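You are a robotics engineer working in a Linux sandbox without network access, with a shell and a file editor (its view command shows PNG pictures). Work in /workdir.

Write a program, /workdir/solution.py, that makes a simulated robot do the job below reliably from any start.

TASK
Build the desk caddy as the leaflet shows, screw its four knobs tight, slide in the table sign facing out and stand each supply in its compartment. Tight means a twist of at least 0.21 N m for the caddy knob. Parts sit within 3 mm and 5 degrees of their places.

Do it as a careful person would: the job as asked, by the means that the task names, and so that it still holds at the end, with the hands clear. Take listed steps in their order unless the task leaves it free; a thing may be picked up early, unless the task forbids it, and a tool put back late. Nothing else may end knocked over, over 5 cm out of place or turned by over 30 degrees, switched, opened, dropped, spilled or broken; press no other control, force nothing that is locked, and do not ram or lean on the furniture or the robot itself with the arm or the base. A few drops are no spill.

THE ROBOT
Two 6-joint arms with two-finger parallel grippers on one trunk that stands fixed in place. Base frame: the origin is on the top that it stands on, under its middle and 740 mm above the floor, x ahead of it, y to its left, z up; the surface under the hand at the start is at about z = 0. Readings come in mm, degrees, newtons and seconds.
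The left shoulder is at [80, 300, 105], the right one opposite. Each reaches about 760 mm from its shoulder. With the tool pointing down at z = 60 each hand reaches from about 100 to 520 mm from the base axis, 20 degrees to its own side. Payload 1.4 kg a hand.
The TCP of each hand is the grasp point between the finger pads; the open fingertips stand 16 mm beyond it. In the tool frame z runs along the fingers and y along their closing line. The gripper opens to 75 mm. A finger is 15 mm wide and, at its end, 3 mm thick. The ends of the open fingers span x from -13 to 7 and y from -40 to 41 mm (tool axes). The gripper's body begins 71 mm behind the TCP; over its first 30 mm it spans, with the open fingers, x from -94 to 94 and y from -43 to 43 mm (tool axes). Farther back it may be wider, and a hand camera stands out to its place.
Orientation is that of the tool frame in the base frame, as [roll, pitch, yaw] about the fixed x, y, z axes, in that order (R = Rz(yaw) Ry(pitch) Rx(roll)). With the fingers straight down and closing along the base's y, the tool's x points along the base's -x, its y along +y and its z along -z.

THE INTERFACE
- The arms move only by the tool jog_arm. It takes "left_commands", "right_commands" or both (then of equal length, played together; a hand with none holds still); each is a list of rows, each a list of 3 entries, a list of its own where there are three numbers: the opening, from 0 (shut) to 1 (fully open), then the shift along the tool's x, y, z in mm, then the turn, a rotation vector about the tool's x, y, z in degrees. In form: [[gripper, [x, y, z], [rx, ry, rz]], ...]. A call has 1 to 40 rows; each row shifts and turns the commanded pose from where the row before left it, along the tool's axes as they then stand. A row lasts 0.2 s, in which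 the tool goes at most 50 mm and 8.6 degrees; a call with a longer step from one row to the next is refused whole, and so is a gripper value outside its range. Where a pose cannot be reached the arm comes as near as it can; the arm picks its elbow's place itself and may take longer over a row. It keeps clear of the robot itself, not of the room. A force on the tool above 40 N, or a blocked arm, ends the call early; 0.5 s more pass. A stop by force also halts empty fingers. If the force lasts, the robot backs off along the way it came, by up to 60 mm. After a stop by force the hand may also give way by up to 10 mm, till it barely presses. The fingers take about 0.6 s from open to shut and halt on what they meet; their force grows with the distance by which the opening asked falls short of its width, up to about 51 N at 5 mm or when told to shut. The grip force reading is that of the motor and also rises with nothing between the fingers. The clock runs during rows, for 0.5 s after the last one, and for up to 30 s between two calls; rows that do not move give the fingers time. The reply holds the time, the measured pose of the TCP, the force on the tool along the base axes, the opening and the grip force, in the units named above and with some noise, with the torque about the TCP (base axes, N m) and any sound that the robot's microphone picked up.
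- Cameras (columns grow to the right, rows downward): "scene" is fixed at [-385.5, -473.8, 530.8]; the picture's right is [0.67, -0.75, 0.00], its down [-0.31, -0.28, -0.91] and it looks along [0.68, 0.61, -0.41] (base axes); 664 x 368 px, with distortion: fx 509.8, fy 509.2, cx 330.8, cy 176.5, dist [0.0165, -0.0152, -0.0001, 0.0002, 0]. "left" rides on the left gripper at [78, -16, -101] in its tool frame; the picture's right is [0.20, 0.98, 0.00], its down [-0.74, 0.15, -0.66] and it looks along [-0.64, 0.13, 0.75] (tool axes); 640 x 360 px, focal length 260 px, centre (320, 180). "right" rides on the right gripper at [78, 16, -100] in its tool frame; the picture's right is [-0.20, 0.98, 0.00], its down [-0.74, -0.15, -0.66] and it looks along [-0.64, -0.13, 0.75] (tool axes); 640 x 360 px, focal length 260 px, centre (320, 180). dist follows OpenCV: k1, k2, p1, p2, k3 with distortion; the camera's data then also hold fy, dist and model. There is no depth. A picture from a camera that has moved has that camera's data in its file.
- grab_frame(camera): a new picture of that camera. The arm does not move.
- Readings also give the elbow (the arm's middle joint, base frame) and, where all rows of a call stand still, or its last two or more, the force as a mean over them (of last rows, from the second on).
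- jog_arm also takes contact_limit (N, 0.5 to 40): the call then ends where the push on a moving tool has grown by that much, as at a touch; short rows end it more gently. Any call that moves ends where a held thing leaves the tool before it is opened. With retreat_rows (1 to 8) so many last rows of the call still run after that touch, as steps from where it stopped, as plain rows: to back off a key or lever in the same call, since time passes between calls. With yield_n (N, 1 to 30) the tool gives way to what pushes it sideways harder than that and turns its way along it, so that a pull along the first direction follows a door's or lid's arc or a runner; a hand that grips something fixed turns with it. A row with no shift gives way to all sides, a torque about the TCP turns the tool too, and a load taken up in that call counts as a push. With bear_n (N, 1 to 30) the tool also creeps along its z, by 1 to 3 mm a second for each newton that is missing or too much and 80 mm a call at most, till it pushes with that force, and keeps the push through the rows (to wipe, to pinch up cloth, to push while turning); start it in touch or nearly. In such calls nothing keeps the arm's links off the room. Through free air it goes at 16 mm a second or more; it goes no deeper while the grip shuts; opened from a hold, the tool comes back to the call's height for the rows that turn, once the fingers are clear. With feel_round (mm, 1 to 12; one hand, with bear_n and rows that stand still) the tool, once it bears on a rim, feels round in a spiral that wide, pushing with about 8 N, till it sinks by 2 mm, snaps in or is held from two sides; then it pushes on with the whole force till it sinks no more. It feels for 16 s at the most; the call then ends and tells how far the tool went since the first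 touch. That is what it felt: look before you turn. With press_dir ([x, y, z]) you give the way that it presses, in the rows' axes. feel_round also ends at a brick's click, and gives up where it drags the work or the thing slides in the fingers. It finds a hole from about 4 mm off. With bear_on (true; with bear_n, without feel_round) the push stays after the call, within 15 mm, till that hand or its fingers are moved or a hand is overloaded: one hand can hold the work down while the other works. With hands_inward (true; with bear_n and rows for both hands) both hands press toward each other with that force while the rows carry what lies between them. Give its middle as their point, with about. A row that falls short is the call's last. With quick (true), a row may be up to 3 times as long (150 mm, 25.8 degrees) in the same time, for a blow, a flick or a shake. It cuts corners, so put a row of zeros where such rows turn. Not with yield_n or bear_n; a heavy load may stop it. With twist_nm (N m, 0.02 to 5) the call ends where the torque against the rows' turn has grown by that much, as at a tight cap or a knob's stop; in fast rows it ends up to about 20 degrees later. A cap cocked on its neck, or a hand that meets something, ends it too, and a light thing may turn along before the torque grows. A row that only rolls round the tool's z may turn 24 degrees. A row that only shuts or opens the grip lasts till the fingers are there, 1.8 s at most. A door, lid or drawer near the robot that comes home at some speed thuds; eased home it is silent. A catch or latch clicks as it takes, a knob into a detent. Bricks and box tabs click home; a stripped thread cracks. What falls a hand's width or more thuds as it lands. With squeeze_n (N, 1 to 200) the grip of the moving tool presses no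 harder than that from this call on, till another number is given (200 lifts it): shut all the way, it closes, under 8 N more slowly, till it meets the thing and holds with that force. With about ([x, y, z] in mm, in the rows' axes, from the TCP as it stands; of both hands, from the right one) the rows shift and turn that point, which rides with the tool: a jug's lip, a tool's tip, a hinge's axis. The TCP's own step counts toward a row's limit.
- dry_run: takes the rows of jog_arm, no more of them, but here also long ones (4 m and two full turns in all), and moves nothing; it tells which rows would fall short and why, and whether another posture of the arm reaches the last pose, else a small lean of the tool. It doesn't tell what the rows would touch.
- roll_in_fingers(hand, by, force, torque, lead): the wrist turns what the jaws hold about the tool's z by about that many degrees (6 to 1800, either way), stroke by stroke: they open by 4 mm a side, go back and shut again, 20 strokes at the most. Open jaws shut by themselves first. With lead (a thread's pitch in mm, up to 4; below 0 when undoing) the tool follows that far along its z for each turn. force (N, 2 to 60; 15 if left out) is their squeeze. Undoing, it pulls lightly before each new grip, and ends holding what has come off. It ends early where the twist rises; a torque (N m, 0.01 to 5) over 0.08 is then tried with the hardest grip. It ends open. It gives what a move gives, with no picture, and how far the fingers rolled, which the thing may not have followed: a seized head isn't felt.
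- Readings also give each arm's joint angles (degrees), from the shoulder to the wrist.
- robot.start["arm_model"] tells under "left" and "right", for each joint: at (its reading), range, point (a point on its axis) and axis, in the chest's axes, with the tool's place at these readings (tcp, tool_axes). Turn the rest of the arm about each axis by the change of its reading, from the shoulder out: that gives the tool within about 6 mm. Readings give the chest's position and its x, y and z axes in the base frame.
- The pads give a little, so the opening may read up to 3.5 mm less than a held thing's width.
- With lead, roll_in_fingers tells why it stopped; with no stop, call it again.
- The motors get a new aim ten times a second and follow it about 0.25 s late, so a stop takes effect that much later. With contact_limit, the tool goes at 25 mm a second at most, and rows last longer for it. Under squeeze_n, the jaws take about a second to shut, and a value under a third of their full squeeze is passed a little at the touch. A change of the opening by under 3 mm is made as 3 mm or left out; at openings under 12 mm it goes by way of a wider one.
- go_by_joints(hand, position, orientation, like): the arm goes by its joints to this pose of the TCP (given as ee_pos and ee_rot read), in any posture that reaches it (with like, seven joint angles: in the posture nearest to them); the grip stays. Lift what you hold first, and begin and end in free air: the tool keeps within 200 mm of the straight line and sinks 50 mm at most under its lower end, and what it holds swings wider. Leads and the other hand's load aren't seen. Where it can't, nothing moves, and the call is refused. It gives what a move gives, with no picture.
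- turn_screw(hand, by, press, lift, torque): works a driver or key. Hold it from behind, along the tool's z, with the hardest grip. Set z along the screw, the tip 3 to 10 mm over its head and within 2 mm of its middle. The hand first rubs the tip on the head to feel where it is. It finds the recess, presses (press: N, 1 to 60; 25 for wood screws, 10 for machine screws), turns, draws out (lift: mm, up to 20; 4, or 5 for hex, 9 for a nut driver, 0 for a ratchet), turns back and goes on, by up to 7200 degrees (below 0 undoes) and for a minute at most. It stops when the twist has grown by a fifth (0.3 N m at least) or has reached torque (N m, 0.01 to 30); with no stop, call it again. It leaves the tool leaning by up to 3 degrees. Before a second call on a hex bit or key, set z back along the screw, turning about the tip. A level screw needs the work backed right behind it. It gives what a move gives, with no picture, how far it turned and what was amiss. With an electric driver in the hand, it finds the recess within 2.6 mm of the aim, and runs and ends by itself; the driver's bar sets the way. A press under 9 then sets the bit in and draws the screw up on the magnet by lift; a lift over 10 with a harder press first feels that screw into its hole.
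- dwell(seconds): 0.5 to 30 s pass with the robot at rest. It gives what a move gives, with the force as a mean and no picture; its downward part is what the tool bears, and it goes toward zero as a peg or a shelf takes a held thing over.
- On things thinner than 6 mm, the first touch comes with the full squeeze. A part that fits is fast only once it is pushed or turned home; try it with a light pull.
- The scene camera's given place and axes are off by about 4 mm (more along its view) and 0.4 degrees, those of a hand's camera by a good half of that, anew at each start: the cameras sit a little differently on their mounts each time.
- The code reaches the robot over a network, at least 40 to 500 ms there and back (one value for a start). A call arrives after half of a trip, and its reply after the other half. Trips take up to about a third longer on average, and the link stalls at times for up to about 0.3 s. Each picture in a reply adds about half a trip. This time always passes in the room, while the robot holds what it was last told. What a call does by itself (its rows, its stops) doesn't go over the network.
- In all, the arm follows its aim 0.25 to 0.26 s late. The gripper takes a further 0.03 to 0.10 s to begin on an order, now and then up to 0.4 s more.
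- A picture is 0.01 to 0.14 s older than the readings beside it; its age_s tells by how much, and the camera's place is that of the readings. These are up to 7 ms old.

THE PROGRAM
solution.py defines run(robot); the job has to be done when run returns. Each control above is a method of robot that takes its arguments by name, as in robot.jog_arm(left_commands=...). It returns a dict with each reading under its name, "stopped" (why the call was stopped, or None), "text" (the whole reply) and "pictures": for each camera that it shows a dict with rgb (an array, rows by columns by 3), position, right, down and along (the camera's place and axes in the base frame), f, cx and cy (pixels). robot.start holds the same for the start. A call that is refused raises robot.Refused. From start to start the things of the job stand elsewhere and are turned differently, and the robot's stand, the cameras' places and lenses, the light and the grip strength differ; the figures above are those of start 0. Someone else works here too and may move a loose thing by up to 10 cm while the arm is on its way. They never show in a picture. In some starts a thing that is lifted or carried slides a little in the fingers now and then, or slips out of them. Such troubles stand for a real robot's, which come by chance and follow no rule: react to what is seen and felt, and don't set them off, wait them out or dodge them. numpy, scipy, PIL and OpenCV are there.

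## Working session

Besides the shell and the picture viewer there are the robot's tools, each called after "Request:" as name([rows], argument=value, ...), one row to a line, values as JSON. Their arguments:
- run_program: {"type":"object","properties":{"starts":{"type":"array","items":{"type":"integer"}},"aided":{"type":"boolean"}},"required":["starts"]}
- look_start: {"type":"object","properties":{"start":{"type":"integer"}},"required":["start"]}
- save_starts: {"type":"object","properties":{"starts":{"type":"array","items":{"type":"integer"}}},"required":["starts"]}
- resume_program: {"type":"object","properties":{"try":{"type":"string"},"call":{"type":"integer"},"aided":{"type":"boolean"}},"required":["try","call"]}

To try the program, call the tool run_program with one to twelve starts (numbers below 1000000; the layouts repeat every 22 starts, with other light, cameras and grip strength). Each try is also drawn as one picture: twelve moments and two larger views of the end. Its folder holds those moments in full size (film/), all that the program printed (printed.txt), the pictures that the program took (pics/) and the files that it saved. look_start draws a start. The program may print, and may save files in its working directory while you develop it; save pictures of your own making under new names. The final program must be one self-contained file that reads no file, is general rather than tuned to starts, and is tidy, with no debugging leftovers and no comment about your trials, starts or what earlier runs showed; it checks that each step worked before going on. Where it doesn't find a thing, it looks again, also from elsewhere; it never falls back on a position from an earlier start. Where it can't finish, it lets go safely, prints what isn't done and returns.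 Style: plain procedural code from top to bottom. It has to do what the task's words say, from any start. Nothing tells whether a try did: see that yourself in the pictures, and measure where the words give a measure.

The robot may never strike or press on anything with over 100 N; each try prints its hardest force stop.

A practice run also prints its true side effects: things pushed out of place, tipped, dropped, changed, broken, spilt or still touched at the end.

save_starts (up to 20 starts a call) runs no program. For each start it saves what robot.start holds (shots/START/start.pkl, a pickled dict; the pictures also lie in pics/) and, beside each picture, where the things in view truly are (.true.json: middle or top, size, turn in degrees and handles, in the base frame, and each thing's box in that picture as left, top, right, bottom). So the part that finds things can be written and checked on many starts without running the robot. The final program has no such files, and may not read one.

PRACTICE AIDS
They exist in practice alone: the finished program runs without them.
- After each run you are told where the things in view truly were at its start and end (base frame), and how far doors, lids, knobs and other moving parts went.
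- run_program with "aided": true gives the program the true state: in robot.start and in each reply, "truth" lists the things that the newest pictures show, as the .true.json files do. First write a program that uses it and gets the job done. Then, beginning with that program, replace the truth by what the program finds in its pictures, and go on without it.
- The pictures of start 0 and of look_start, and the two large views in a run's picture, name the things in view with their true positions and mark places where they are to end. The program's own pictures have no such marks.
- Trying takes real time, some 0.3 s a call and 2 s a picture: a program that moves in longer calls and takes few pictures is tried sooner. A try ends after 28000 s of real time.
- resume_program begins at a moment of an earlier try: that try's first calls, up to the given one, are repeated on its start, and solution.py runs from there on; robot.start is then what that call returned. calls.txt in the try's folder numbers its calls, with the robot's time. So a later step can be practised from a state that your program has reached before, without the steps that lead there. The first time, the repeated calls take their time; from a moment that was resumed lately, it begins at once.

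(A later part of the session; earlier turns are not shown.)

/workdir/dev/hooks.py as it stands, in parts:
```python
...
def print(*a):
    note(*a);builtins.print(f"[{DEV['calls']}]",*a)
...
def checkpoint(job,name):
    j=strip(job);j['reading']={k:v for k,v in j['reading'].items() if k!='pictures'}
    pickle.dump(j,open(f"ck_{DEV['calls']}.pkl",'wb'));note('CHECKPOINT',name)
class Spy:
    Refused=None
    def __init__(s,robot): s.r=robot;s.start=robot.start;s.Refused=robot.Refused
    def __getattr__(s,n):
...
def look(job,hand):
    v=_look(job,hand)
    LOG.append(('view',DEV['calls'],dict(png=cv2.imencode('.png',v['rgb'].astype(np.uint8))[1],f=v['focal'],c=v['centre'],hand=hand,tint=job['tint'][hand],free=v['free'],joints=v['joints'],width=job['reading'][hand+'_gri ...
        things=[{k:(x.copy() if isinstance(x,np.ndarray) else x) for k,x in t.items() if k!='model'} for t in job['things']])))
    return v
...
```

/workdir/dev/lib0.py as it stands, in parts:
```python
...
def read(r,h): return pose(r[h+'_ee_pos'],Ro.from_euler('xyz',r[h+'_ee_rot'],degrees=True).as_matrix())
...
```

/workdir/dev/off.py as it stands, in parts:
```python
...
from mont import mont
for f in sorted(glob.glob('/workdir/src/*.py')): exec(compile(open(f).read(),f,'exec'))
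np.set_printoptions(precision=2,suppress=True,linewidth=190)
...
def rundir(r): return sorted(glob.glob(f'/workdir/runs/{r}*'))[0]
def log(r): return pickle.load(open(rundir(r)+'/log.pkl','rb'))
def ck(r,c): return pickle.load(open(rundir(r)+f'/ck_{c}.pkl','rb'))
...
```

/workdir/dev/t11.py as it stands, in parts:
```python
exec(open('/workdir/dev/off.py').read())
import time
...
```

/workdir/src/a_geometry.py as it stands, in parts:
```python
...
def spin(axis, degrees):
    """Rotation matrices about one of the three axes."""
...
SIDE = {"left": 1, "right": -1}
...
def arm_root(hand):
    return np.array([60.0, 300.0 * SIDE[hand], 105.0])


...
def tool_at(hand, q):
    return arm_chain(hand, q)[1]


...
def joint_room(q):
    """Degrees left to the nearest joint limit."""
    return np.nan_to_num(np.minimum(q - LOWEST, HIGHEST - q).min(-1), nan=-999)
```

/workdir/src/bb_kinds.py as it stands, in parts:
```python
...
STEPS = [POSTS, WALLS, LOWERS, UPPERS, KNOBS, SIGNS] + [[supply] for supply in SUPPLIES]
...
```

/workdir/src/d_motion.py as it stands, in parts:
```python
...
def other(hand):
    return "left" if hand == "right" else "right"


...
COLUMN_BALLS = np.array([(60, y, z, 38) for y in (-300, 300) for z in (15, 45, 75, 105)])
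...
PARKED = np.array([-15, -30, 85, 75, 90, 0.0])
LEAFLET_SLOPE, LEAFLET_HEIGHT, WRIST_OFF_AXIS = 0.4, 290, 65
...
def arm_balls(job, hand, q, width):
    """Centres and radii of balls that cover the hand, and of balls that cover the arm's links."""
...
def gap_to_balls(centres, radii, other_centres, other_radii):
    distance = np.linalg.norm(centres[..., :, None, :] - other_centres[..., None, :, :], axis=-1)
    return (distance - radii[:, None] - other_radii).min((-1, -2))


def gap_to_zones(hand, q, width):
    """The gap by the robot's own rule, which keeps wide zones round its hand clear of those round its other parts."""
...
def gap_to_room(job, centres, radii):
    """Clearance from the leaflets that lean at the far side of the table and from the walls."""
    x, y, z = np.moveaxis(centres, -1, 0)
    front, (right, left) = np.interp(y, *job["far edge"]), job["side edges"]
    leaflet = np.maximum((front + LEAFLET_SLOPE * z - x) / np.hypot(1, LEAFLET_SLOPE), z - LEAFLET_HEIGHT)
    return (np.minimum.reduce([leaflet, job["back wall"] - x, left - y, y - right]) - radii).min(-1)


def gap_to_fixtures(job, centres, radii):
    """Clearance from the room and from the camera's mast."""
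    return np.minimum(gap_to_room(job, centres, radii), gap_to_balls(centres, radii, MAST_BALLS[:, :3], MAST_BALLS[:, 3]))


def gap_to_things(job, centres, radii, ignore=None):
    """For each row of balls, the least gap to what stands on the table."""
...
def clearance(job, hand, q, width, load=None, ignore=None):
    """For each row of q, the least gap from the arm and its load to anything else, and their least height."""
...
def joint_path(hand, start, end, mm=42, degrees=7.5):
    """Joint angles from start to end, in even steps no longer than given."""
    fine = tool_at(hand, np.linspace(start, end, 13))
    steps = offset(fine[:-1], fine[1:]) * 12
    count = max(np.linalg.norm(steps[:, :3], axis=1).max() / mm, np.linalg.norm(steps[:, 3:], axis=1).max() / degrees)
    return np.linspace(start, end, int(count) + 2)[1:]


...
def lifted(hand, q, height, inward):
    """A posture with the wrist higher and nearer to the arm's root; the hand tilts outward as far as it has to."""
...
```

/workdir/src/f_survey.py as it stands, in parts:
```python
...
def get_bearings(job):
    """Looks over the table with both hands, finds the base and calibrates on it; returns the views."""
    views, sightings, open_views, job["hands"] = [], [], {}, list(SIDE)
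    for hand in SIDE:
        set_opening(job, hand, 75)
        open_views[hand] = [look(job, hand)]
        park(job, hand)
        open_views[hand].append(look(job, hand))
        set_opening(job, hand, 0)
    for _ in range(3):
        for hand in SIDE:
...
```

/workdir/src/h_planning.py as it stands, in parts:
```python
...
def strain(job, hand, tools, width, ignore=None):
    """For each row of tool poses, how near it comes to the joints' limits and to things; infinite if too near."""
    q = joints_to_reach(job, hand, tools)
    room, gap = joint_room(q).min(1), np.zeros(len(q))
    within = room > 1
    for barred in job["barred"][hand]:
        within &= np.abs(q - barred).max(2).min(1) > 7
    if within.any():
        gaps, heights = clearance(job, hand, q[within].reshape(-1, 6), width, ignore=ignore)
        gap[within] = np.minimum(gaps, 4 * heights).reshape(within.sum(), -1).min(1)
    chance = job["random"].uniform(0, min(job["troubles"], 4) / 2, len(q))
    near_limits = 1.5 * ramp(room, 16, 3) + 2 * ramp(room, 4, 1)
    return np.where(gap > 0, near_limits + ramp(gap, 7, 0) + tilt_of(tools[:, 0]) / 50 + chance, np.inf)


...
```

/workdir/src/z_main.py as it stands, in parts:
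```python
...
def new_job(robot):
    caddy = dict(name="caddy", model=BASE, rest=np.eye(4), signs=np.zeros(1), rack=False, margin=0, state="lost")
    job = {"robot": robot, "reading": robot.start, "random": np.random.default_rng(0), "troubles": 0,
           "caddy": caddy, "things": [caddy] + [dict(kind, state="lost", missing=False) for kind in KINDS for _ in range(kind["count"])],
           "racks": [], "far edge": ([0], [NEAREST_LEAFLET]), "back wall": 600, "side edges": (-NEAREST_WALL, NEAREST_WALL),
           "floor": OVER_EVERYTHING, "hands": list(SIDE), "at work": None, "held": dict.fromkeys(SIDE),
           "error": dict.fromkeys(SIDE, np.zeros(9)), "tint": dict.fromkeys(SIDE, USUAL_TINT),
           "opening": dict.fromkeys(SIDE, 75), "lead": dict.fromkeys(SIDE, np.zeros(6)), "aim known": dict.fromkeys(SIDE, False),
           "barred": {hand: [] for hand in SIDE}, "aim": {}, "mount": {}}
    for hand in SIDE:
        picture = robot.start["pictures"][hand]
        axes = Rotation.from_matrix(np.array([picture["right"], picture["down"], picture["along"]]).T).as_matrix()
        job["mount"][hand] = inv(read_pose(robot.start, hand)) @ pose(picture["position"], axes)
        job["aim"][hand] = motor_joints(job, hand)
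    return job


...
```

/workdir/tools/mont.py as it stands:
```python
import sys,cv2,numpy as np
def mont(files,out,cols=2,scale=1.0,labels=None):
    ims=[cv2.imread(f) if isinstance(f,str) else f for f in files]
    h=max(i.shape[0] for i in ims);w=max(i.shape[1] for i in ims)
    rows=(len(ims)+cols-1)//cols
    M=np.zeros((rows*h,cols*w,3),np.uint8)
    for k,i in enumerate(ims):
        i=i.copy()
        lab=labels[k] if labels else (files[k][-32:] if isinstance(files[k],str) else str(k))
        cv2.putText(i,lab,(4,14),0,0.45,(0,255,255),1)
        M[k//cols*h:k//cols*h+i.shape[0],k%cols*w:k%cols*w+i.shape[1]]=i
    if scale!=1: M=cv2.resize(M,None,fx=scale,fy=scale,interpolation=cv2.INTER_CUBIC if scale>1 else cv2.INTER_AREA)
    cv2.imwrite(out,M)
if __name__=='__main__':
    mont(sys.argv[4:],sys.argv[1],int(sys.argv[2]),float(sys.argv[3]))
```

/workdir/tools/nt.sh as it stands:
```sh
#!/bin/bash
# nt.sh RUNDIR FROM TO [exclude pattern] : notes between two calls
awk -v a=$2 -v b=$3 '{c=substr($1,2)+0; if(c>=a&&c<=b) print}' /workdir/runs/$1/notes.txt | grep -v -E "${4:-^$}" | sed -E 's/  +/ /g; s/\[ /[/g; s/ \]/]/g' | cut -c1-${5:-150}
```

```bash
cd /workdir; tools/nt.sh 037_start225 125 161 "signs|locate|likely|confirm" | tail -40; echo; tools/nt.sh 037_start237 120 161 "signs|locate|likely|confirm" | tail -20; tail -30 runs/037_start225/calls.txt | cut -c1-160; grep "real time" runs/037*/notes.txt
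```

```text
[144 196s] found glue bottle 0.79 [343.65 -174.47 0.] 0.0 [0.]
[144 196s] found crayon tube 0.64 [237.95 -293.19 0.] -0.0 [0.]
[144 196s] found glue stick 0.82 [353.16 -279.26 0.] 0.02 [0.]
[144 196s] found pencil tube 0.91 [105.58 -178.29 0.] -0.0 [0.]
[144 196s] found red wall 0.88 [192.19 203.36 5.] -90.69 [-0.01 -4.14]
[144 196s] found yellow wall 0.89 [279.36 203.6 5.] -90.24 [-1.24 -1.75]
[144 196s] found green wall 0.93 [323.3 201.73 5.] -90.47 [-0. -0.41]
[144 196s] found blue wall 0.57 [235.25 202.65 5.] -90.08 [0. -2.33]
[144 196s] found upper divider 0.86 [282.42 -159.59 5.] -91.1 [0.]
[144 196s] found table sign 0.78 [176.29 -158.89 5.] -90.77 [0. -4.81]
[144 196s] found post 0.9 [132.06 285.61 0.] 80.35 [0. -2.12 -3.92 -1.84]
[144 196s] found post 0.88 [240.74 330.22 0.] -178.64 [0. -2.76 -5.05 -2.75]
[144 196s] found post 0.88 [139.36 412.9 0.] 38.82 [-0.02 -1.83 -2.51 -0.71]
[144 196s] found post 0.85 [436.22 262.59 0.] -174.79 [0. -3.19 -4.63 -2.17]
[144 196s] found knob 0.76 [186.05 309. 0.] 0.0 [0.]
[144 196s] found knob 0.73 [367.29 -111.29 0.] 0.0 [0.]
[144 196s] found knob 0.71 [128.88 60.49 0.] 0.01 [0.]
[144 196s] found knob 0.69 [370.23 28.24 0.] 0.0 [0.]
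[152 240s] Trouble: there is no free way
[155 244s] Trouble: there is no free way
[158 246s] Trouble: there is no free way
[159 248s] Trouble: there is no free way
[160 249s] Trouble: there is no free way
[161 250s] Not done: glue bottle, crayon tube, glue stick, pencil tube, red wall, yellow wall, green wall, blue wall, upper divider, lower divider, ta
[161 250s] real time 373.9

[144 221s] found yellow wall 0.86 [296.45 201.53 5.] -91.55 [-0.16 -0.56]
[144 221s] found green wall 0.86 [339.44 200.93 5.] -91.75 [0. -1.6]
[144 221s] found blue wall 0.64 [251.79 202.96 5.] -91.86 [0. -1.]
[144 221s] found upper divider 0.79 [287. -162.22 5.] 88.49 [0.]
[144 221s] found table sign 0.81 [181.91 -159.92 5.] -91.64 [0. -4.05]
[144 221s] found post 0.91 [107.47 56.45 0.] 88.59 [0. -3.09 -4.69 -2.03]
[144 221s] found post 0.89 [146.16 253.86 0.] 144.06 [0. -0.84 -2.24 -1.4]
[144 221s] found post 0.88 [272.62 339.56 0.] -37.61 [-0.05 -1.04 -1.72 -0.73]
[144 221s] found post 0.64 [87.47 422.11 0.] -176.95 [0. -0.02 -0.06 -0.04]
[144 221s] found knob 0.8 [163.78 -0.92 0.] 0.0 [0.]
[144 221s] found knob 0.78 [185.29 103.78 0.] 0.01 [0.]
[144 221s] found knob 0.71 [230.51 -72.11 0.] 0.0 [0.]
[144 221s] found knob 0.62 [370.43 -420.39 0.] -0.0 [0.]
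[144 221s] Trouble: there is no free way
[147 255s] Trouble: there is no free way
[150 258s] Trouble: there is no free way
[151 260s] Trouble: there is no free way
[152 261s] Trouble: there is no free way
[153 262s] Not done: glue bottle, crayon tube, glue stick, pencil tube, red wall, yellow wall, green wall, blue wall, upper divider, lower divider, ta
[153 262s] real time 370.47
132 182.8 s jog_arm
133 183.0 s dry_run
134 187.7 s jog_arm
135 187.9 s grab_frame
136 188.3 s dry_run
137 190.4 s jog_arm
138 190.6 s grab_frame
139 191.0 s dry_run
140 192.8 s jog_arm
141 193.0 s grab_frame
142 193.4 s dry_run
143 196.2 s jog_arm
144 196.5 s grab_frame
145 226.8 s dry_run
146 231.5 s jog_arm
147 231.7 s dry_run
148 236.8 s jog_arm
149 237.0 s grab_frame
150 237.7 s dry_run
151 239.9 s jog_arm
152 240.1 s grab_frame
153 242.2 s jog_arm
154 243.6 s jog_arm
155 243.8 s grab_frame
156 245.1 s jog_arm
157 246.1 s jog_arm
158 246.2 s grab_frame
159 247.6 s jog_arm
160 248.8 s jog_arm
161 250.0 s jog_arm
runs/037_start221/notes.txt:[1699 3014s] real time 4524.66
runs/037_start225/notes.txt:[161 250s] real time 373.9
runs/037_start227/notes.txt:[1245 2415s] real time 3233.35
runs/037_start229/notes.txt:[416 880s] real time 1152.78
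runs/037_start237/notes.txt:[153 262s] real time 370.47
runs/037_start238/notes.txt:[1755 2827s] real time 4893.54
runs/037_start239/notes.txt:[361 723s] real time 830.32
runs/037_start240/notes.txt:[1344 2165s] real time 3342.46
```

View /workdir/runs/037_start238/film.png

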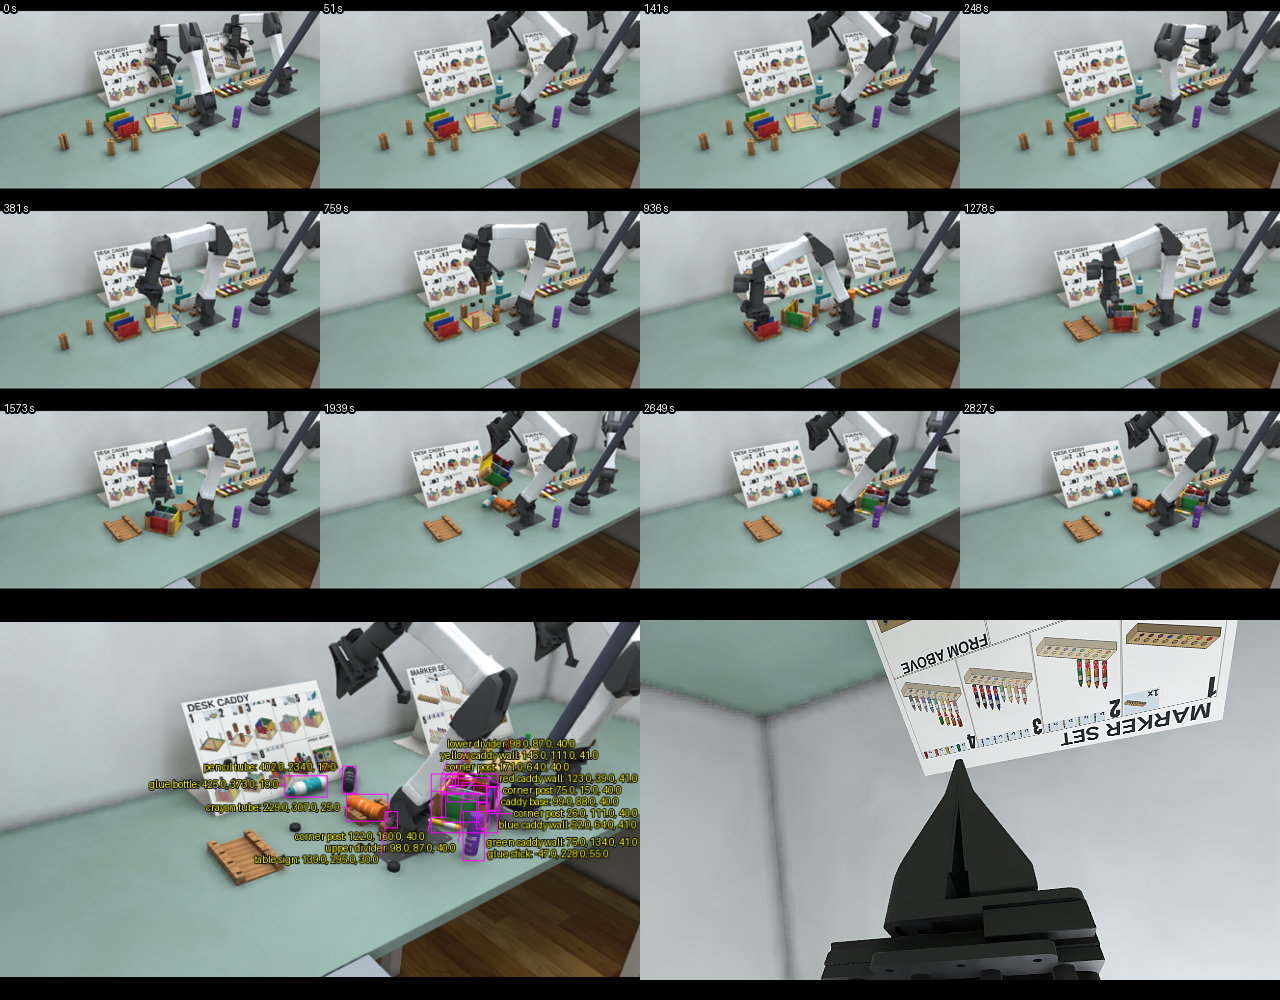

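Request:
save_starts(starts=[225,237])

```text
shots/225: start.pkl, pics/000_scene.true.json, pics/000_right.true.json, pics/000_left.true.json
shots/237: start.pkl, pics/000_scene.true.json, pics/000_right.true.json, pics/000_left.true.json
```

```bash
cd /workdir && cp -r src src_037 && cat > dev/replay.py <<'E'
# job=replay(run,from_ck or None,until_call): replays the logged replies; stops at the first trouble at or after until_call (or when call until_call+1 is asked with hard=True)
import os
exec(open('/workdir/dev/off.py').read().replace("/workdir/src/","/workdir/"+os.environ.get('SRC','src')+"/"))
class Halt(Exception): pass
class Replay:
    class Refused(Exception): pass
    def __init__(s,r,n,until,hard):
        L=log(r);s.C={l[1]:l for l in L if l[0]=='call'};s.V={l[1]:l[2] for l in L if l[0]=='view'};s.n=n;s.until=until;s.hard=hard
        st=[l for l in L if l[0]=='start'];p=f"/workdir/shots/{rundir(r).split('start')[-1]}/start.pkl"
        s.start=st[0][1] if st else pickle.load(open(p,'rb')) if os.path.exists(p) else None
    def __getattr__(s,name):
        def g(**k):
            if s.hard and s.n>=s.until: raise Halt()
            s.n+=1;c=s.C[s.n]
            if c[2]!=name: print('DIVERGED at',s.n,name,c[2]);raise Halt()
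            r=dict(c[4])
            if name=='grab_frame': v=s.V[s.n];r['pictures']={v['hand']:dict(rgb=cv2.imdecode(v['png'],1),f=v['f'],cx=v['c'][0]+.5,cy=v['c'][1]+.5)}
            return r
        return g
def replay(r,n,until,hard=False,quiet=True):
    global attempt,note
    R=Replay(r,n or 0,until,hard);job=dict(ck(r,n),robot=R) if n else new_job(R);old,oldnote=attempt,note
    if quiet: note=lambda *a:None
    def attempt(job,action,*a):
        def f(job,*a):
            try: action(job,*a)
            except RuntimeError:
                if R.n>=until: raise Halt()
                raise
        return old(job,action if action is recover else f,*a)
    try:
        if not n: attempt(job,survey)
        for kinds in STEPS:
            t0=job['troubles'];names=[k['name'] for k in kinds]
            if not [t for t in job['things'] if t['name'] in names and t['state']!='built']: continue
            if not(n and R.n==n): job['troubles']=0
            while (left:=[t for t in job['things'] if t['name'] in names and t['state']!='built']): job['troubles']+=not attempt(job,advance,left)
    except Halt as h:
        import traceback;e=h.__context__ or h;fr=[f for f,_ in traceback.walk_tb(e.__traceback__)];print('halt',R.n,e,[f.f_code.co_name for f in fr]);job['frames']={f.f_code.co_name:{k:v for k,v in f.f_locals.items() if k not in('job','views','open_views')} for f in fr if f.f_code.co_name not in('f','g','replay','attempt')}
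    attempt,note=old,oldnote;job.pop('robot');return job
def terms(job,hand,q,width):
    (c,r),(l,lr)=arm_balls(job,hand,q,width);G={}
    G['col']=gap_to_balls(c,r,COLUMN_BALLS[:,:3],COLUMN_BALLS[:,3]);G['own']=gap_to_balls(c,r,l[...,:5,:],lr[:5]/2);G['zone']=gap_to_zones(hand,q,width)-2
    G['wrist']=((l[..., -1, :] - arm_root(hand)) * spin(Z, -SIDE[hand] * q[..., 0])[..., X]).sum(-1) - WRIST_OFF_AXIS;G['low']=(c[...,2]-r).min(-1)
    C,R=np.concatenate([c,l],-2),np.r_[r,lr];G['room']=gap_to_room(job,C,R);G['fix']=gap_to_fixtures(job,C,R);G['things']=gap_to_things(job,C,R)
    G['other']=np.min([gap_to_balls(C,R,a[::2],b[::2]+20*(a[::2,2]>200)) for a,b in arm_balls(job,other(hand),PARKED,75)],0);G['joint']=joint_room(q)
    return G
def why_no_way(job,hand,end):
    start=job['aim'][hand];width,load=max(job["opening"][hand],job["reading"][hand+"_gripper_width"]),job["held"][hand]
    print(hand,start.round(),end.round(),tool_at(hand,start)[:3,3].round(),tool_at(hand,end)[:3,3].round(),'floor',job['floor'],'ends',clearance(job,hand,np.array([start,end]),width,load).round().ravel())
    eg,eh=clearance(job,hand,np.array([start,end]),width,load)
    for height,inward in ((0,0),(40,0),(80,0),(130,0),(80,100),(180,60),(130,200),(40,-70),(130,-70),(220,300)):
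        stops=[start,lifted(hand,start,height,inward),lifted(hand,end,height,inward),end] if height else [start,end]
        fine=np.vstack([joint_path(hand,a,b,15,5) for a,b in zip(stops,stops[1:])]);fe=np.linalg.norm(tool_at(hand,fine)[:,None,:3,3]-tool_at(hand,np.array([start,end]))[:,:3,3],axis=2)
        g,h=clearance(job,hand,fine,width,load);need=np.minimum(22,(eg-2+.1*fe).min(1));i=(g-need).argmin();G=terms(job,hand,fine[i:i+1],width)
        print(height,inward,f'{i}/{len(fine)} gap {g[i]:.0f} need {need[i]:.0f} from {fe[i].round()} low',h[h<(eh-4+.4*fe).min(1)].min(initial=999).round(),{k:int(v[0]) for k,v in G.items() if v[0]<g[i]+5})
E
sed -i "s/def __init__(s,robot): s.r=robot;s.start=robot.start;s.Refused=robot.Refused/def __init__(s,robot): s.r=robot;s.start=robot.start;s.Refused=robot.Refused;LOG.append(('start',robot.start))/" dev/hooks.py; echo ok
```

```text
ok
```

```bash
cd /workdir && cat > dev/r1.py <<'E'
exec(open('/workdir/dev/replay.py').read())
r,n,u=sys.argv[1],int(sys.argv[2]),int(sys.argv[3])
job=replay(r,n,u,len(sys.argv)>4);pickle.dump(job,open(f'/workdir/v/job_{r}_{u}.pkl','wb'))
F=job['frames']
if 'travel' in F: why_no_way(job,F['travel']['hand'],F['travel']['q'])
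print(job['far edge'][1][::5],job['back wall'],job['side edges'])
E
(timeout 570 python3 dev/r1.py 037_start225 0 140 > v/o1.txt 2>&1 & timeout 570 python3 dev/r1.py 037_start237 0 140 > v/o2.txt 2>&1; wait); cat v/o1.txt v/o2.txt
```

```text
halt 152 there is no free way ['f', 'survey', 'look_round', 'look_over', 'travel_if_free', 'park', 'travel']
left [-101.  -16.  111.   78.   71.   32.] [-15. -30.  85.  75.  90.   0.] [ 98. 500. 172.] [263. 354. 335.] floor 145 ends [ 34.  12. 155. 308.]
0 0 15/26 gap 18 need 22 from [169. 118.] low 999.0 {'things': 18, 'joint': 12}
40 0 28/34 gap 12 need 17 from [328.  71.] low 999.0 {'things': 11, 'joint': 8}
80 0 31/42 gap 12 need 21 from [367. 114.] low 999.0 {'things': 11, 'joint': 1}
130 0 53/65 gap 12 need 22 from [396. 148.] low 999.0 {'things': 11}
80 100 31/42 gap 12 need 21 from [367. 114.] low 999.0 {'things': 11, 'joint': 1}
180 60 27/39 gap 19 need 21 from [222. 112.] low 999.0 {'things': 19, 'joint': 8}
130 200 51/63 gap 12 need 22 from [396. 148.] low 999.0 {'things': 11}
40 -70 32/39 gap 12 need 18 from [334.  81.] low 999.0 {'things': 11, 'joint': 9}
130 -70 60/71 gap 12 need 22 from [385. 135.] low 999.0 {'things': 11, 'joint': 16}
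220 300 35/47 gap 19 need 21 from [249. 114.] low 999.0 {'things': 18, 'joint': 8}
[435. 425. 425. 425. 425. 425. 425. 425. 425. 435. 715. 715. 715. 715. 715. 715. 445. 445. 445. 445. 455. 455. 455. 465. 465. 715. 715. 715. 715. 715. 715. 715. 715. 715. 715. 715. 405.
 405. 405. 405. 405. 405.] 715.0 (np.float64(-1000.0), np.float64(810.0))
halt 144 there is no free way ['f', 'survey', 'look_round', 'look_over', 'travel_if_free', 'park', 'travel']
right [-65. -10. 119.  16. 102.  98.] [-15. -30.  85.  75.  90.   0.] [ 251. -687.  207.] [ 263. -354.  335.] floor 145 ends [ 28.  12. 175. 304.]
0 0 19/31 gap 18 need 22 from [260. 123.] low 189.0 {'things': 17}
40 0 24/38 gap 16 need 22 from [295. 124.] low 999.0 {'things': 16}
80 0 36/47 gap 12 need 21 from [391. 114.] low 999.0 {'things': 11, 'joint': 1}
130 0 49/63 gap 12 need 22 from [426. 172.] low 999.0 {'things': 11}
80 100 36/47 gap 12 need 21 from [391. 114.] low 999.0 {'things': 11, 'joint': 1}
180 60 27/43 gap 20 need 22 from [265. 121.] low 307.0 {'things': 20, 'joint': 20}
130 200 47/61 gap 12 need 22 from [426. 172.] low 999.0 {'things': 11}
40 -70 34/47 gap 15 need 22 from [322. 121.] low 999.0 {'things': 14, 'joint': 18}
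130 -70 58/70 gap 12 need 22 from [411. 147.] low 999.0 {'things': 11}
220 300 29/47 gap 22 need 22 from [279. 125.] low 999.0 {'things': 21, 'joint': 13}
[415. 415. 415. 415. 415. 415. 425. 425. 425. 425. 715. 715. 715. 635. 515. 475. 475. 475. 475. 485. 485. 485. 485. 485. 715. 715. 715. 715. 715. 715. 715. 715. 715. 715. 715. 715. 405.
 405. 405. 405. 405. 405.] 715.0 (np.float64(-1000.0), np.float64(810.0))
```

```bash
cd /workdir && for r in 239 221 240 229; do ls runs/037_start$r | grep ck_ | tr '\n' ' ' | sed 's/ck_//g; s/.pkl//g'; echo; done; tools/nt.sh 037_start239 325 352 "signs"; echo; tools/nt.sh 037_start221 1375 1410 "signs|locate|lag|settle" ; python3 - <<'E'
exec(open('/workdir/dev/off.py').read())
for r in (221,227,229,238,239,240):
    j=pickle.load(open(sorted(glob.glob(f'runs/037_start{r}/ck_*'))[0],'rb'));print(r,j['error'])
for r,u in ((225,140),(237,140)): print(r,pickle.load(open(f'v/job_037_start{r}_{u}.pkl','rb'))['error'])
E
```

```text
200 206 221 238 255 273 277 283 300 317 337 350 352 353 354 355 356 357 358 
1072 1092 1107 1110 1123 1239 1258 1273 1351 1356 1371 1386 1399 1400 1401 1402 1403 1404 1407 1423 1438 1454 1470 1485 1615 1629 1646 1662 1679 168 183 211 230 248 263 282 300 320 335 353 368 386 401 421 439 452 467 490 505 525 540 558 574 589 802 820 835 
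1005 1020 1035 1105 1121 1138 1149 1152 1169 1245 1250 1251 1252 1253 1268 1269 1294 1304 1308 1323 1324 1325 169 186 202 219 237 252 270 271 286 307 323 342 360 377 395 412 430 445 464 482 497 516 521 539 556 574 591 606 674 691 706 953 984 
175 193 212 229 255 270 285 325 329 333 337 346 350 354 358 365 369 372 389 393 400 401 402 403 404 405 
[325 615s] lower 66.5 [0.12 -0.43 66.14 0.01 -0.1 -0.12] [1.3, 0.5, 1.5]
[326 617s] lower 56.44 [0.21 -0.84 56.14 0.01 -0.18 -0.17] [0.9, 0.4, 1.8]
[327 619s] lower 48.38 [0.76 -0.64 48.64 -0.09 -0.19 -0.17] [0.0, 0.0, 2.1]
[328 620s] lower 40.31 [0.7 -0.55 41.23 -0.08 -0.28 -0.13] [-0.2, -0.6, 1.1]
[329 622s] lower 32.25 [0.55 -0.96 32.72 -0.09 -0.19 -0.27] [1.0, 0.0, 1.4]
[330 624s] lower 24.19 [0.3 -0.47 24.5 -0.09 -0.19 -0.17] [0.9, 0.0, 2.2]
[331 626s] lower 16.12 [0.76 -1.17 17. -0.08 -0.36 -0.28] [-0.4, 1.6, 2.3]
[332 628s] lower 8.06 [-0.3 -1.21 9.18 -0.08 -0.27 -0.23] [0.5, 0.7, 2.5]
[333 629s] lower -3.0 [0.7 -1.1 -1.23 -0.09 -0.27 -0.13] [0.4, 0.8, 2.2]
[337 634s] locate caddy 0.83 0.89 [0.68 -0.09 -0.02 -0.1 -0.04 0.01]
[337 634s] seated post 0.96 0.98 [-0.75 1.4 -3.8 1.05 -0.01 -1.21]
[337 634s] CHECKPOINT before post
[337 634s] direct post inf
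[337 634s] choice relay left post inf 30.0 [118.28 563.62] 55.01
[340 647s] locate post 0.98 0.87 [0.82 1.22 2.24 0.99 -1.27 -0.79]
[341 647s] reach miss [-5.95 0.88 -23.93 1.63 -10.19 -0.51]
[342 651s] lag [0.63 0.4 0.29 0.01 0.27 0.73] [-2.43 1.51 0.01]
[343 651s] locate post 0.77 0.91 [2.08 -1.25 0.05 -0.87 -1.29 0.08]
[343 651s] reach miss [-1.54 -2.54 -0.34 1.27 0.96 0.35]
[344 654s] lag [0.54 0.35 0.46 0.16 0.28 0.62] [-2.56 1.16 -0.77]
[345 654s] locate post 0.82 0.91 [0.66 -0.87 0.12 -0.7 -0.76 0.28]
[345 654s] reach miss [-0.34 0.74 -0.58 0.67 0.63 0.51]
[346 657s] settle [1.21 0.29 0.63 0.17 0.03 0.1]
[347 657s] locate post 0.81 0.91 [0.21 0.21 -0.66 1.05 -0.01 0.25]
[347 657s] at grasp [2.53 0.08 0.57 0.05 -1.03 0.33]
[348 660s] width 23.5 24.0
[349 661s] Trouble: a pose is out of reach
[350 663s] CHECKPOINT before post
[350 663s] direct post inf
[350 663s] choice relay left post inf 28.97 [171.38 587.85] -98.38
[351 669s] Trouble: there is no free way
[352 671s] CHECKPOINT before post
[352 671s] direct post inf
[352 671s] choice relay left post inf 28.97 [89.2 534.93] -74.83
[352 671s] Trouble: there is no free way

[1376 2270s] in hand table sign 0.83 0.82 [0.99 -0.04 -0.18 0.02 -0.62 0.1] [3.05 0.46 0.28 0.57 -0.96 -0.02]
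[1376 2270s] line up miss [-0.19 0.18 -1.39 0.32 -0.12 0.05]
[1377 2273s] corners -3.24 [0.46 0.31] [-6.07 2.01] [3.2, 1.3, 3.5]
[1378 2275s] corners -0.31 [-0.02 -0.] [-6.08 -5.94] [3.2, 2.1, 2.4]
[1379 2277s] corners -0.89 [-0.04 -0.02] [-9.06 -9.26] [4.2, 1.4, 1.6]
[1380 2278s] lower 18.2 [-1.26 -0.21 17.74 0.19 -0.24 -0.11] [1.8, 0.3, 2.1]
[1381 2280s] lower 11.1 [-0.88 -0.35 12.04 0.19 -0.24 0.09] [-0.7, 1.0, 0.3]
[1382 2281s] lower 1.0 [-0.68 -0.38 3.63 0.19 -0.14 0.08] [0.6, 1.1, 2.6]
[1386 2286s] seated table sign 0.98 0.71 [-0.07 -0.32 0.09 -0.28 0.14 0.08]
[1386 2286s] CHECKPOINT before glue bottle
[1386 2286s] direct glue bottle 4.08
[1386 2286s] choice build right glue bottle 4.08 15.0 [25. 25.] 105.0
[1390 2306s] reach miss [-0.48 -2.4 -59.43 -0.35 -16.01 0.94]
[1392 2309s] reach miss [-0.03 0.71 0.44 0.22 0.25 -0.16]
[1394 2311s] at grasp [0.27 0.15 0.88 0.08 0.23 0.01]
[1395 2315s] width 36.5 38.0
[1398 2318s] in hand glue bottle 0.72 0.73 [0.09 -1.81 0.06 -1.34 -0.32 -0.] [0.09 -1.81 0.06 -1.34 -0.32 -0.]
[1398 2318s] Trouble: there is no free way
[1399 2320s] CHECKPOINT before glue bottle
[1399 2320s] direct glue bottle 2.72
[1399 2320s] choice build right glue bottle 2.72 13.43 [25. 25.] 90.0
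[1399 2320s] Trouble: there is no free way
[1400 2325s] CHECKPOINT before glue bottle
[1400 2325s] direct glue bottle 3.19
[1400 2325s] choice build right glue bottle 3.19 13.43 [25. 25.] 75.0
[1400 2325s] Trouble: there is no free way
[1401 2331s] CHECKPOINT before glue bottle
[1401 2331s] direct glue bottle 3.6
[1401 2331s] choice build right glue bottle 3.6 13.43 [25. 25.] 120.0
[1401 2331s] Trouble: there is no free way
[1402 2337s] CHECKPOINT before glue bottle
[1402 2337s] direct glue bottle 3.87
[1402 2337s] choice build right glue bottle 3.87 13.43 [25. 25.] 135.0
[1402 2337s] Trouble: there is no free way
[1403 2345s] CHECKPOINT before glue bottle
[1403 2345s] direct glue bottle 4.44
[1403 2345s] choice build right glue bottle 4.44 13.43 [25. 25.] 165.0
[1403 2345s] Trouble: there is no free way
[1404 2353s] CHECKPOINT before glue bottle
[1404 2353s] direct glue bottle 5.03
[1404 2353s] choice build right glue bottle 5.03 13.43 [25. 25.] 150.0
[1407 2370s] in hand glue bottle 0.79 0.79 [0.08 -0.62 -0.15 -0.43 -0.06 0.] [0.17 -2.43 -0.07 -1.78 -0.38 -0.]
[1407 2370s] CHECKPOINT over the seat glue bottle
[1410 2374s] in hand glue bottle 0.77 0.76 [0.13 -0.14 0.09 -0.21 -0.07 -0.] [0.26 -2.26 0.09 -1.77 -0.42 -0.]
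[1410 2374s] line up miss [1.89 1.21 -3.37 -0.13 -0.52 -0.16]
221 {'left': array([-0.63,  0.19,  0.56,  1.59,  0.99, -2.78,  0.29, -1.18, -2.68]), 'right': array([ 1.09, -0.2 ,  0.05, -1.13, -0.39, -3.11, -0.29,  1.18, -0.79])}
227 {'left': array([-0.69,  0.85,  0.34,  1.14,  3.44, -0.73,  0.34, -0.31,  1.57]), 'right': array([ 1.36,  0.36,  0.05, -2.65, -0.9 , -2.98, -0.34,  0.31,  1.6 ])}
229 {'left': array([-1.27, -0.07,  0.36,  2.58, -0.91, -0.7 ,  0.39,  0.79, -1.52]), 'right': array([ 1.07,  0.36, -0.26,  0.16, -1.34, -3.29, -0.39, -0.79, -0.45])}
238 {'left': array([ 1.68, -0.41,  0.57,  2.46,  1.56,  0.17, -0.28,  1.86, -0.36]), 'right': array([-0.03,  0.75, -0.14,  3.71, -0.54, -3.1 ,  0.28, -1.86,  0.77])}
239 {'left': array([-1.12, -0.03, -0.32, -0.5 , -0.95, -1.9 ,  0.42, -2.75, -0.98]), 'right': array([ 1.4 , -0.11, -0.59, -3.27,  1.69, -2.26, -0.42,  2.75, -2.23])}
240 {'left': array([-1.07,  1.28, -0.34,  2.81, -1.05, -0.94,  0.19,  0.71, -1.9 ]), 'right': array([ 0.04, -0.08, -0.37,  1.42, -0.81, -0.69, -0.19, -0.71, -3.1 ])}
225 {'left': array([ 0.32,  0.83, -0.53,  3.54, -0.85, -0.2 , -0.08,  0.07, -3.63]), 'right': array([-0.18,  1.04, -0.13,  4.82,  1.41, -0.93,  0.08, -0.07, -2.33])}
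237 {'left': array([ 1.65,  0.33,  0.35, -1.57,  0.06,  0.87, -0.64,  2.87,  3.03]), 'right': array([-2.36,  0.18, -0.28,  4.31, -1.84,  1.52,  0.64, -2.87, -6.89])}
```

```bash
cd /workdir && sed -i '$d' dev/r1.py && (for a in "239 350 351" "221 1386 1398" "221 1399 1399"; do python3 dev/r1.py 037_start$a; done > v/o1.txt 2>&1 & for a in "240 252 270" "240 482 496" "240 1294 1303"; do python3 dev/r1.py 037_start$a; done > v/o2.txt 2>&1; wait); cat v/o1.txt v/o2.txt | cut -c1-170
```

```text
halt 351 there is no free way ['f', 'advance', 'relay', 'set_down', 'travel']
left [-29.  -6. 124.  87.  95.   1.] [-91.  11. 106.  70.  62.  80.] [135. 359. 107.] [173. 587. 110.] floor 65 ends [11. 93. 32. 40.]
0 0 18/30 gap -1 need 22 from [129. 129.] low 23.0 {}
40 0 18/37 gap -2 need 21 from [117. 151.] low 51.0 {}
80 0 3/41 gap -1 need 14 from [ 53. 207.] low 999.0 {'joint': 3}
130 0 3/49 gap -1 need 14 from [ 52. 207.] low 999.0 {'joint': 1}
80 100 3/44 gap 6 need 13 from [ 37. 218.] low 999.0 {'joint': 1}
180 60 3/55 gap -1 need 14 from [ 49. 209.] low 999.0 {'joint': 2}
130 200 3/49 gap 0 need 14 from [ 51. 209.] low 999.0 {'joint': 2}
40 -70 13/44 gap -2 need 22 from [129. 163.] low 38.0 {'joint': 1}
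130 -70 4/56 gap -2 need 16 from [ 73. 197.] low 999.0 {}
220 300 4/63 gap -1 need 15 from [ 60. 204.] low 999.0 {'joint': 2}
halt 1398 there is no free way ['f', 'advance', 'build', 'travel']
right [-68. -38. 132.  74.  97.  25.] [26.  8. 83. 76. 90. -0.] [ 103. -410.  112.] [ 343. -163.  177.] floor 65 ends [27. 15. 31. 97.]
0 0 7/37 gap -9 need 22 from [ 67. 311.] low 76.0 {}
40 0 11/44 gap -14 need 22 from [109. 327.] low 127.0 {}
80 0 7/53 gap 8 need 22 from [ 99. 364.] low 999.0 {'joint': 3}
130 0 5/69 gap 7 need 22 from [ 81. 363.] low 999.0 {'joint': 8}
80 100 7/43 gap 7 need 22 from [ 98. 360.] low 999.0 {'joint': 3}
180 60 5/74 gap 7 need 22 from [ 84. 365.] low 999.0 {'joint': 10}
130 200 5/51 gap 7 need 22 from [ 81. 363.] low 999.0 {'joint': 8}
40 -70 11/62 gap -9 need 22 from [120. 357.] low 125.0 {}
130 -70 75/93 gap -10 need 22 from [556. 229.] low 999.0 {}
220 300 5/76 gap 6 need 22 from [ 85. 366.] low 999.0 {}
halt 1399 there is no free way ['f', 'advance', 'build', 'travel']
right [-68. -36. 122.  81.  97.  25.] [26.  9. 82. 77. 93. 14.] [ 103. -410.  150.] [ 343. -163.  177.] floor 65 ends [35. 16. 69. 97.]
0 0 7/37 gap -10 need 22 from [ 65. 310.] low 84.0 {}
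40 0 5/44 gap 5 need 22 from [ 68. 364.] low 133.0 {'joint': 4}
80 0 3/54 gap 12 need 22 from [ 58. 364.] low 999.0 {'joint': 6}
130 0 2/69 gap 13 need 22 from [ 43. 357.] low 999.0 {'joint': 6}
80 100 3/43 gap 12 need 22 from [ 58. 364.] low 999.0 {'joint': 6}
180 60 2/75 gap 13 need 22 from [ 44. 357.] low 999.0 {'joint': 6}
130 200 2/52 gap 13 need 22 from [ 43. 357.] low 999.0 {'joint': 6}
40 -70 4/62 gap 6 need 22 from [ 67. 372.] low 135.0 {'joint': 6}
130 -70 74/92 gap -11 need 22 from [544. 230.] low 999.0 {}
220 300 2/77 gap 13 need 22 from [ 43. 357.] low 999.0 {'joint': 6}
DIVERGED at 253 dry_run jog_arm
halt 253  ['replay', 'attempt', 'attempt', 'f', 'advance', 'build', 'travel', 'travel_if_free', 'would_follow', 'g']
right [ 41. -30. 118.  82.  77. -56.] [ 41. -30. 118.  83.  77. -55.] [ 170. -202.  158.] [ 169. -203.  158.] floor 65 ends [ 21.  21. 102. 101.]
0 0 0/1 gap 21 need 19 from [1. 0.] low 999.0 {'joint': 5}
40 0 9/10 gap 21 need 19 from [1. 0.] low 999.0 {'joint': 5}
80 0 16/17 gap 21 need 19 from [1. 0.] low 999.0 {'joint': 5}
130 0 26/27 gap 21 need 19 from [1. 0.] low 999.0 {'joint': 5}
80 100 16/17 gap 21 need 19 from [1. 0.] low 999.0 {'joint': 5}
180 60 36/37 gap 21 need 19 from [1. 0.] low 999.0 {'joint': 5}
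130 200 26/27 gap 21 need 19 from [1. 0.] low 999.0 {'joint': 5}
40 -70 12/13 gap 21 need 19 from [1. 0.] low 999.0 {'joint': 5}
130 -70 28/29 gap 21 need 19 from [1. 0.] low 999.0 {'joint': 5}
220 300 48/49 gap 21 need 19 from [1. 0.] low 999.0 {'joint': 5}
halt 496 there is no free way ['f', 'advance', 'build', 'travel']
right [ -10.  -27.  134.   76.   71. -100.] [ 56. -15. 114.  63. 103.  36.] [ 205. -311.   78.] [ 208. -106.  140.] floor 65 ends [16. 20. 34. 94.]
0 0 17/23 gap 1 need 22 from [145.  71.] low 42.0 {}
40 0 7/29 gap 15 need 20 from [ 58. 192.] low 999.0 {'joint': 7}
80 0 2/34 gap 10 need 18 from [ 43. 211.] low 999.0 {'joint': 9}
130 0 2/46 gap 8 need 18 from [ 42. 212.] low 999.0 {'joint': 9}
80 100 2/31 gap 10 need 18 from [ 43. 211.] low 999.0 {'joint': 9}
180 60 2/52 gap 5 need 18 from [ 43. 212.] low 999.0 {'joint': 10}
130 200 2/40 gap 8 need 18 from [ 42. 212.] low 999.0 {'joint': 9}
40 -70 3/39 gap 1 need 19 from [ 54. 219.] low 114.0 {}
130 -70 2/56 gap 5 need 18 from [ 44. 213.] low 999.0 {}
220 300 2/63 gap 3 need 18 from [ 45. 213.] low 999.0 {}
halt 1303 there is no free way ['f', 'advance', 'build', 'take', 'reach_round', 'travel']
right [ 50.  -5. 105.  79.  91.  27.] [-62. -20. 133.  82.  83.  27.] [ 185. -126.  145.] [ 134. -351.   94.] floor 65 ends [ 11.   7. 128.  81.]
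0 0 2/27 gap 5 need 13 from [ 44. 206.] low 89.0 {'things': 5, 'joint': 8}
40 0 34/35 gap 7 need 5 from [236.   0.] low 149.0 {'zone': -1, 'joint': 6}
80 0 44/45 gap 7 need 5 from [236.   0.] low 999.0 {'zone': -1, 'joint': 6}
130 0 56/57 gap 7 need 5 from [236.   0.] low 999.0 {'zone': -1, 'joint': 6}
80 100 34/35 gap 7 need 5 from [236.   0.] low 999.0 {'zone': -1, 'joint': 6}
180 60 63/64 gap 7 need 5 from [236.   0.] low 999.0 {'zone': -1, 'joint': 6}
130 200 47/48 gap 7 need 5 from [236.   0.] low 999.0 {'zone': -1, 'joint': 6}
40 -70 51/52 gap 7 need 5 from [236.   0.] low 125.0 {'zone': -1, 'joint': 6}
130 -70 72/73 gap 7 need 5 from [236.   0.] low 999.0 {'zone': -1, 'joint': 6}
220 300 71/72 gap 7 need 5 from [236.   0.] low 999.0 {'zone': -1, 'joint': 6}
```

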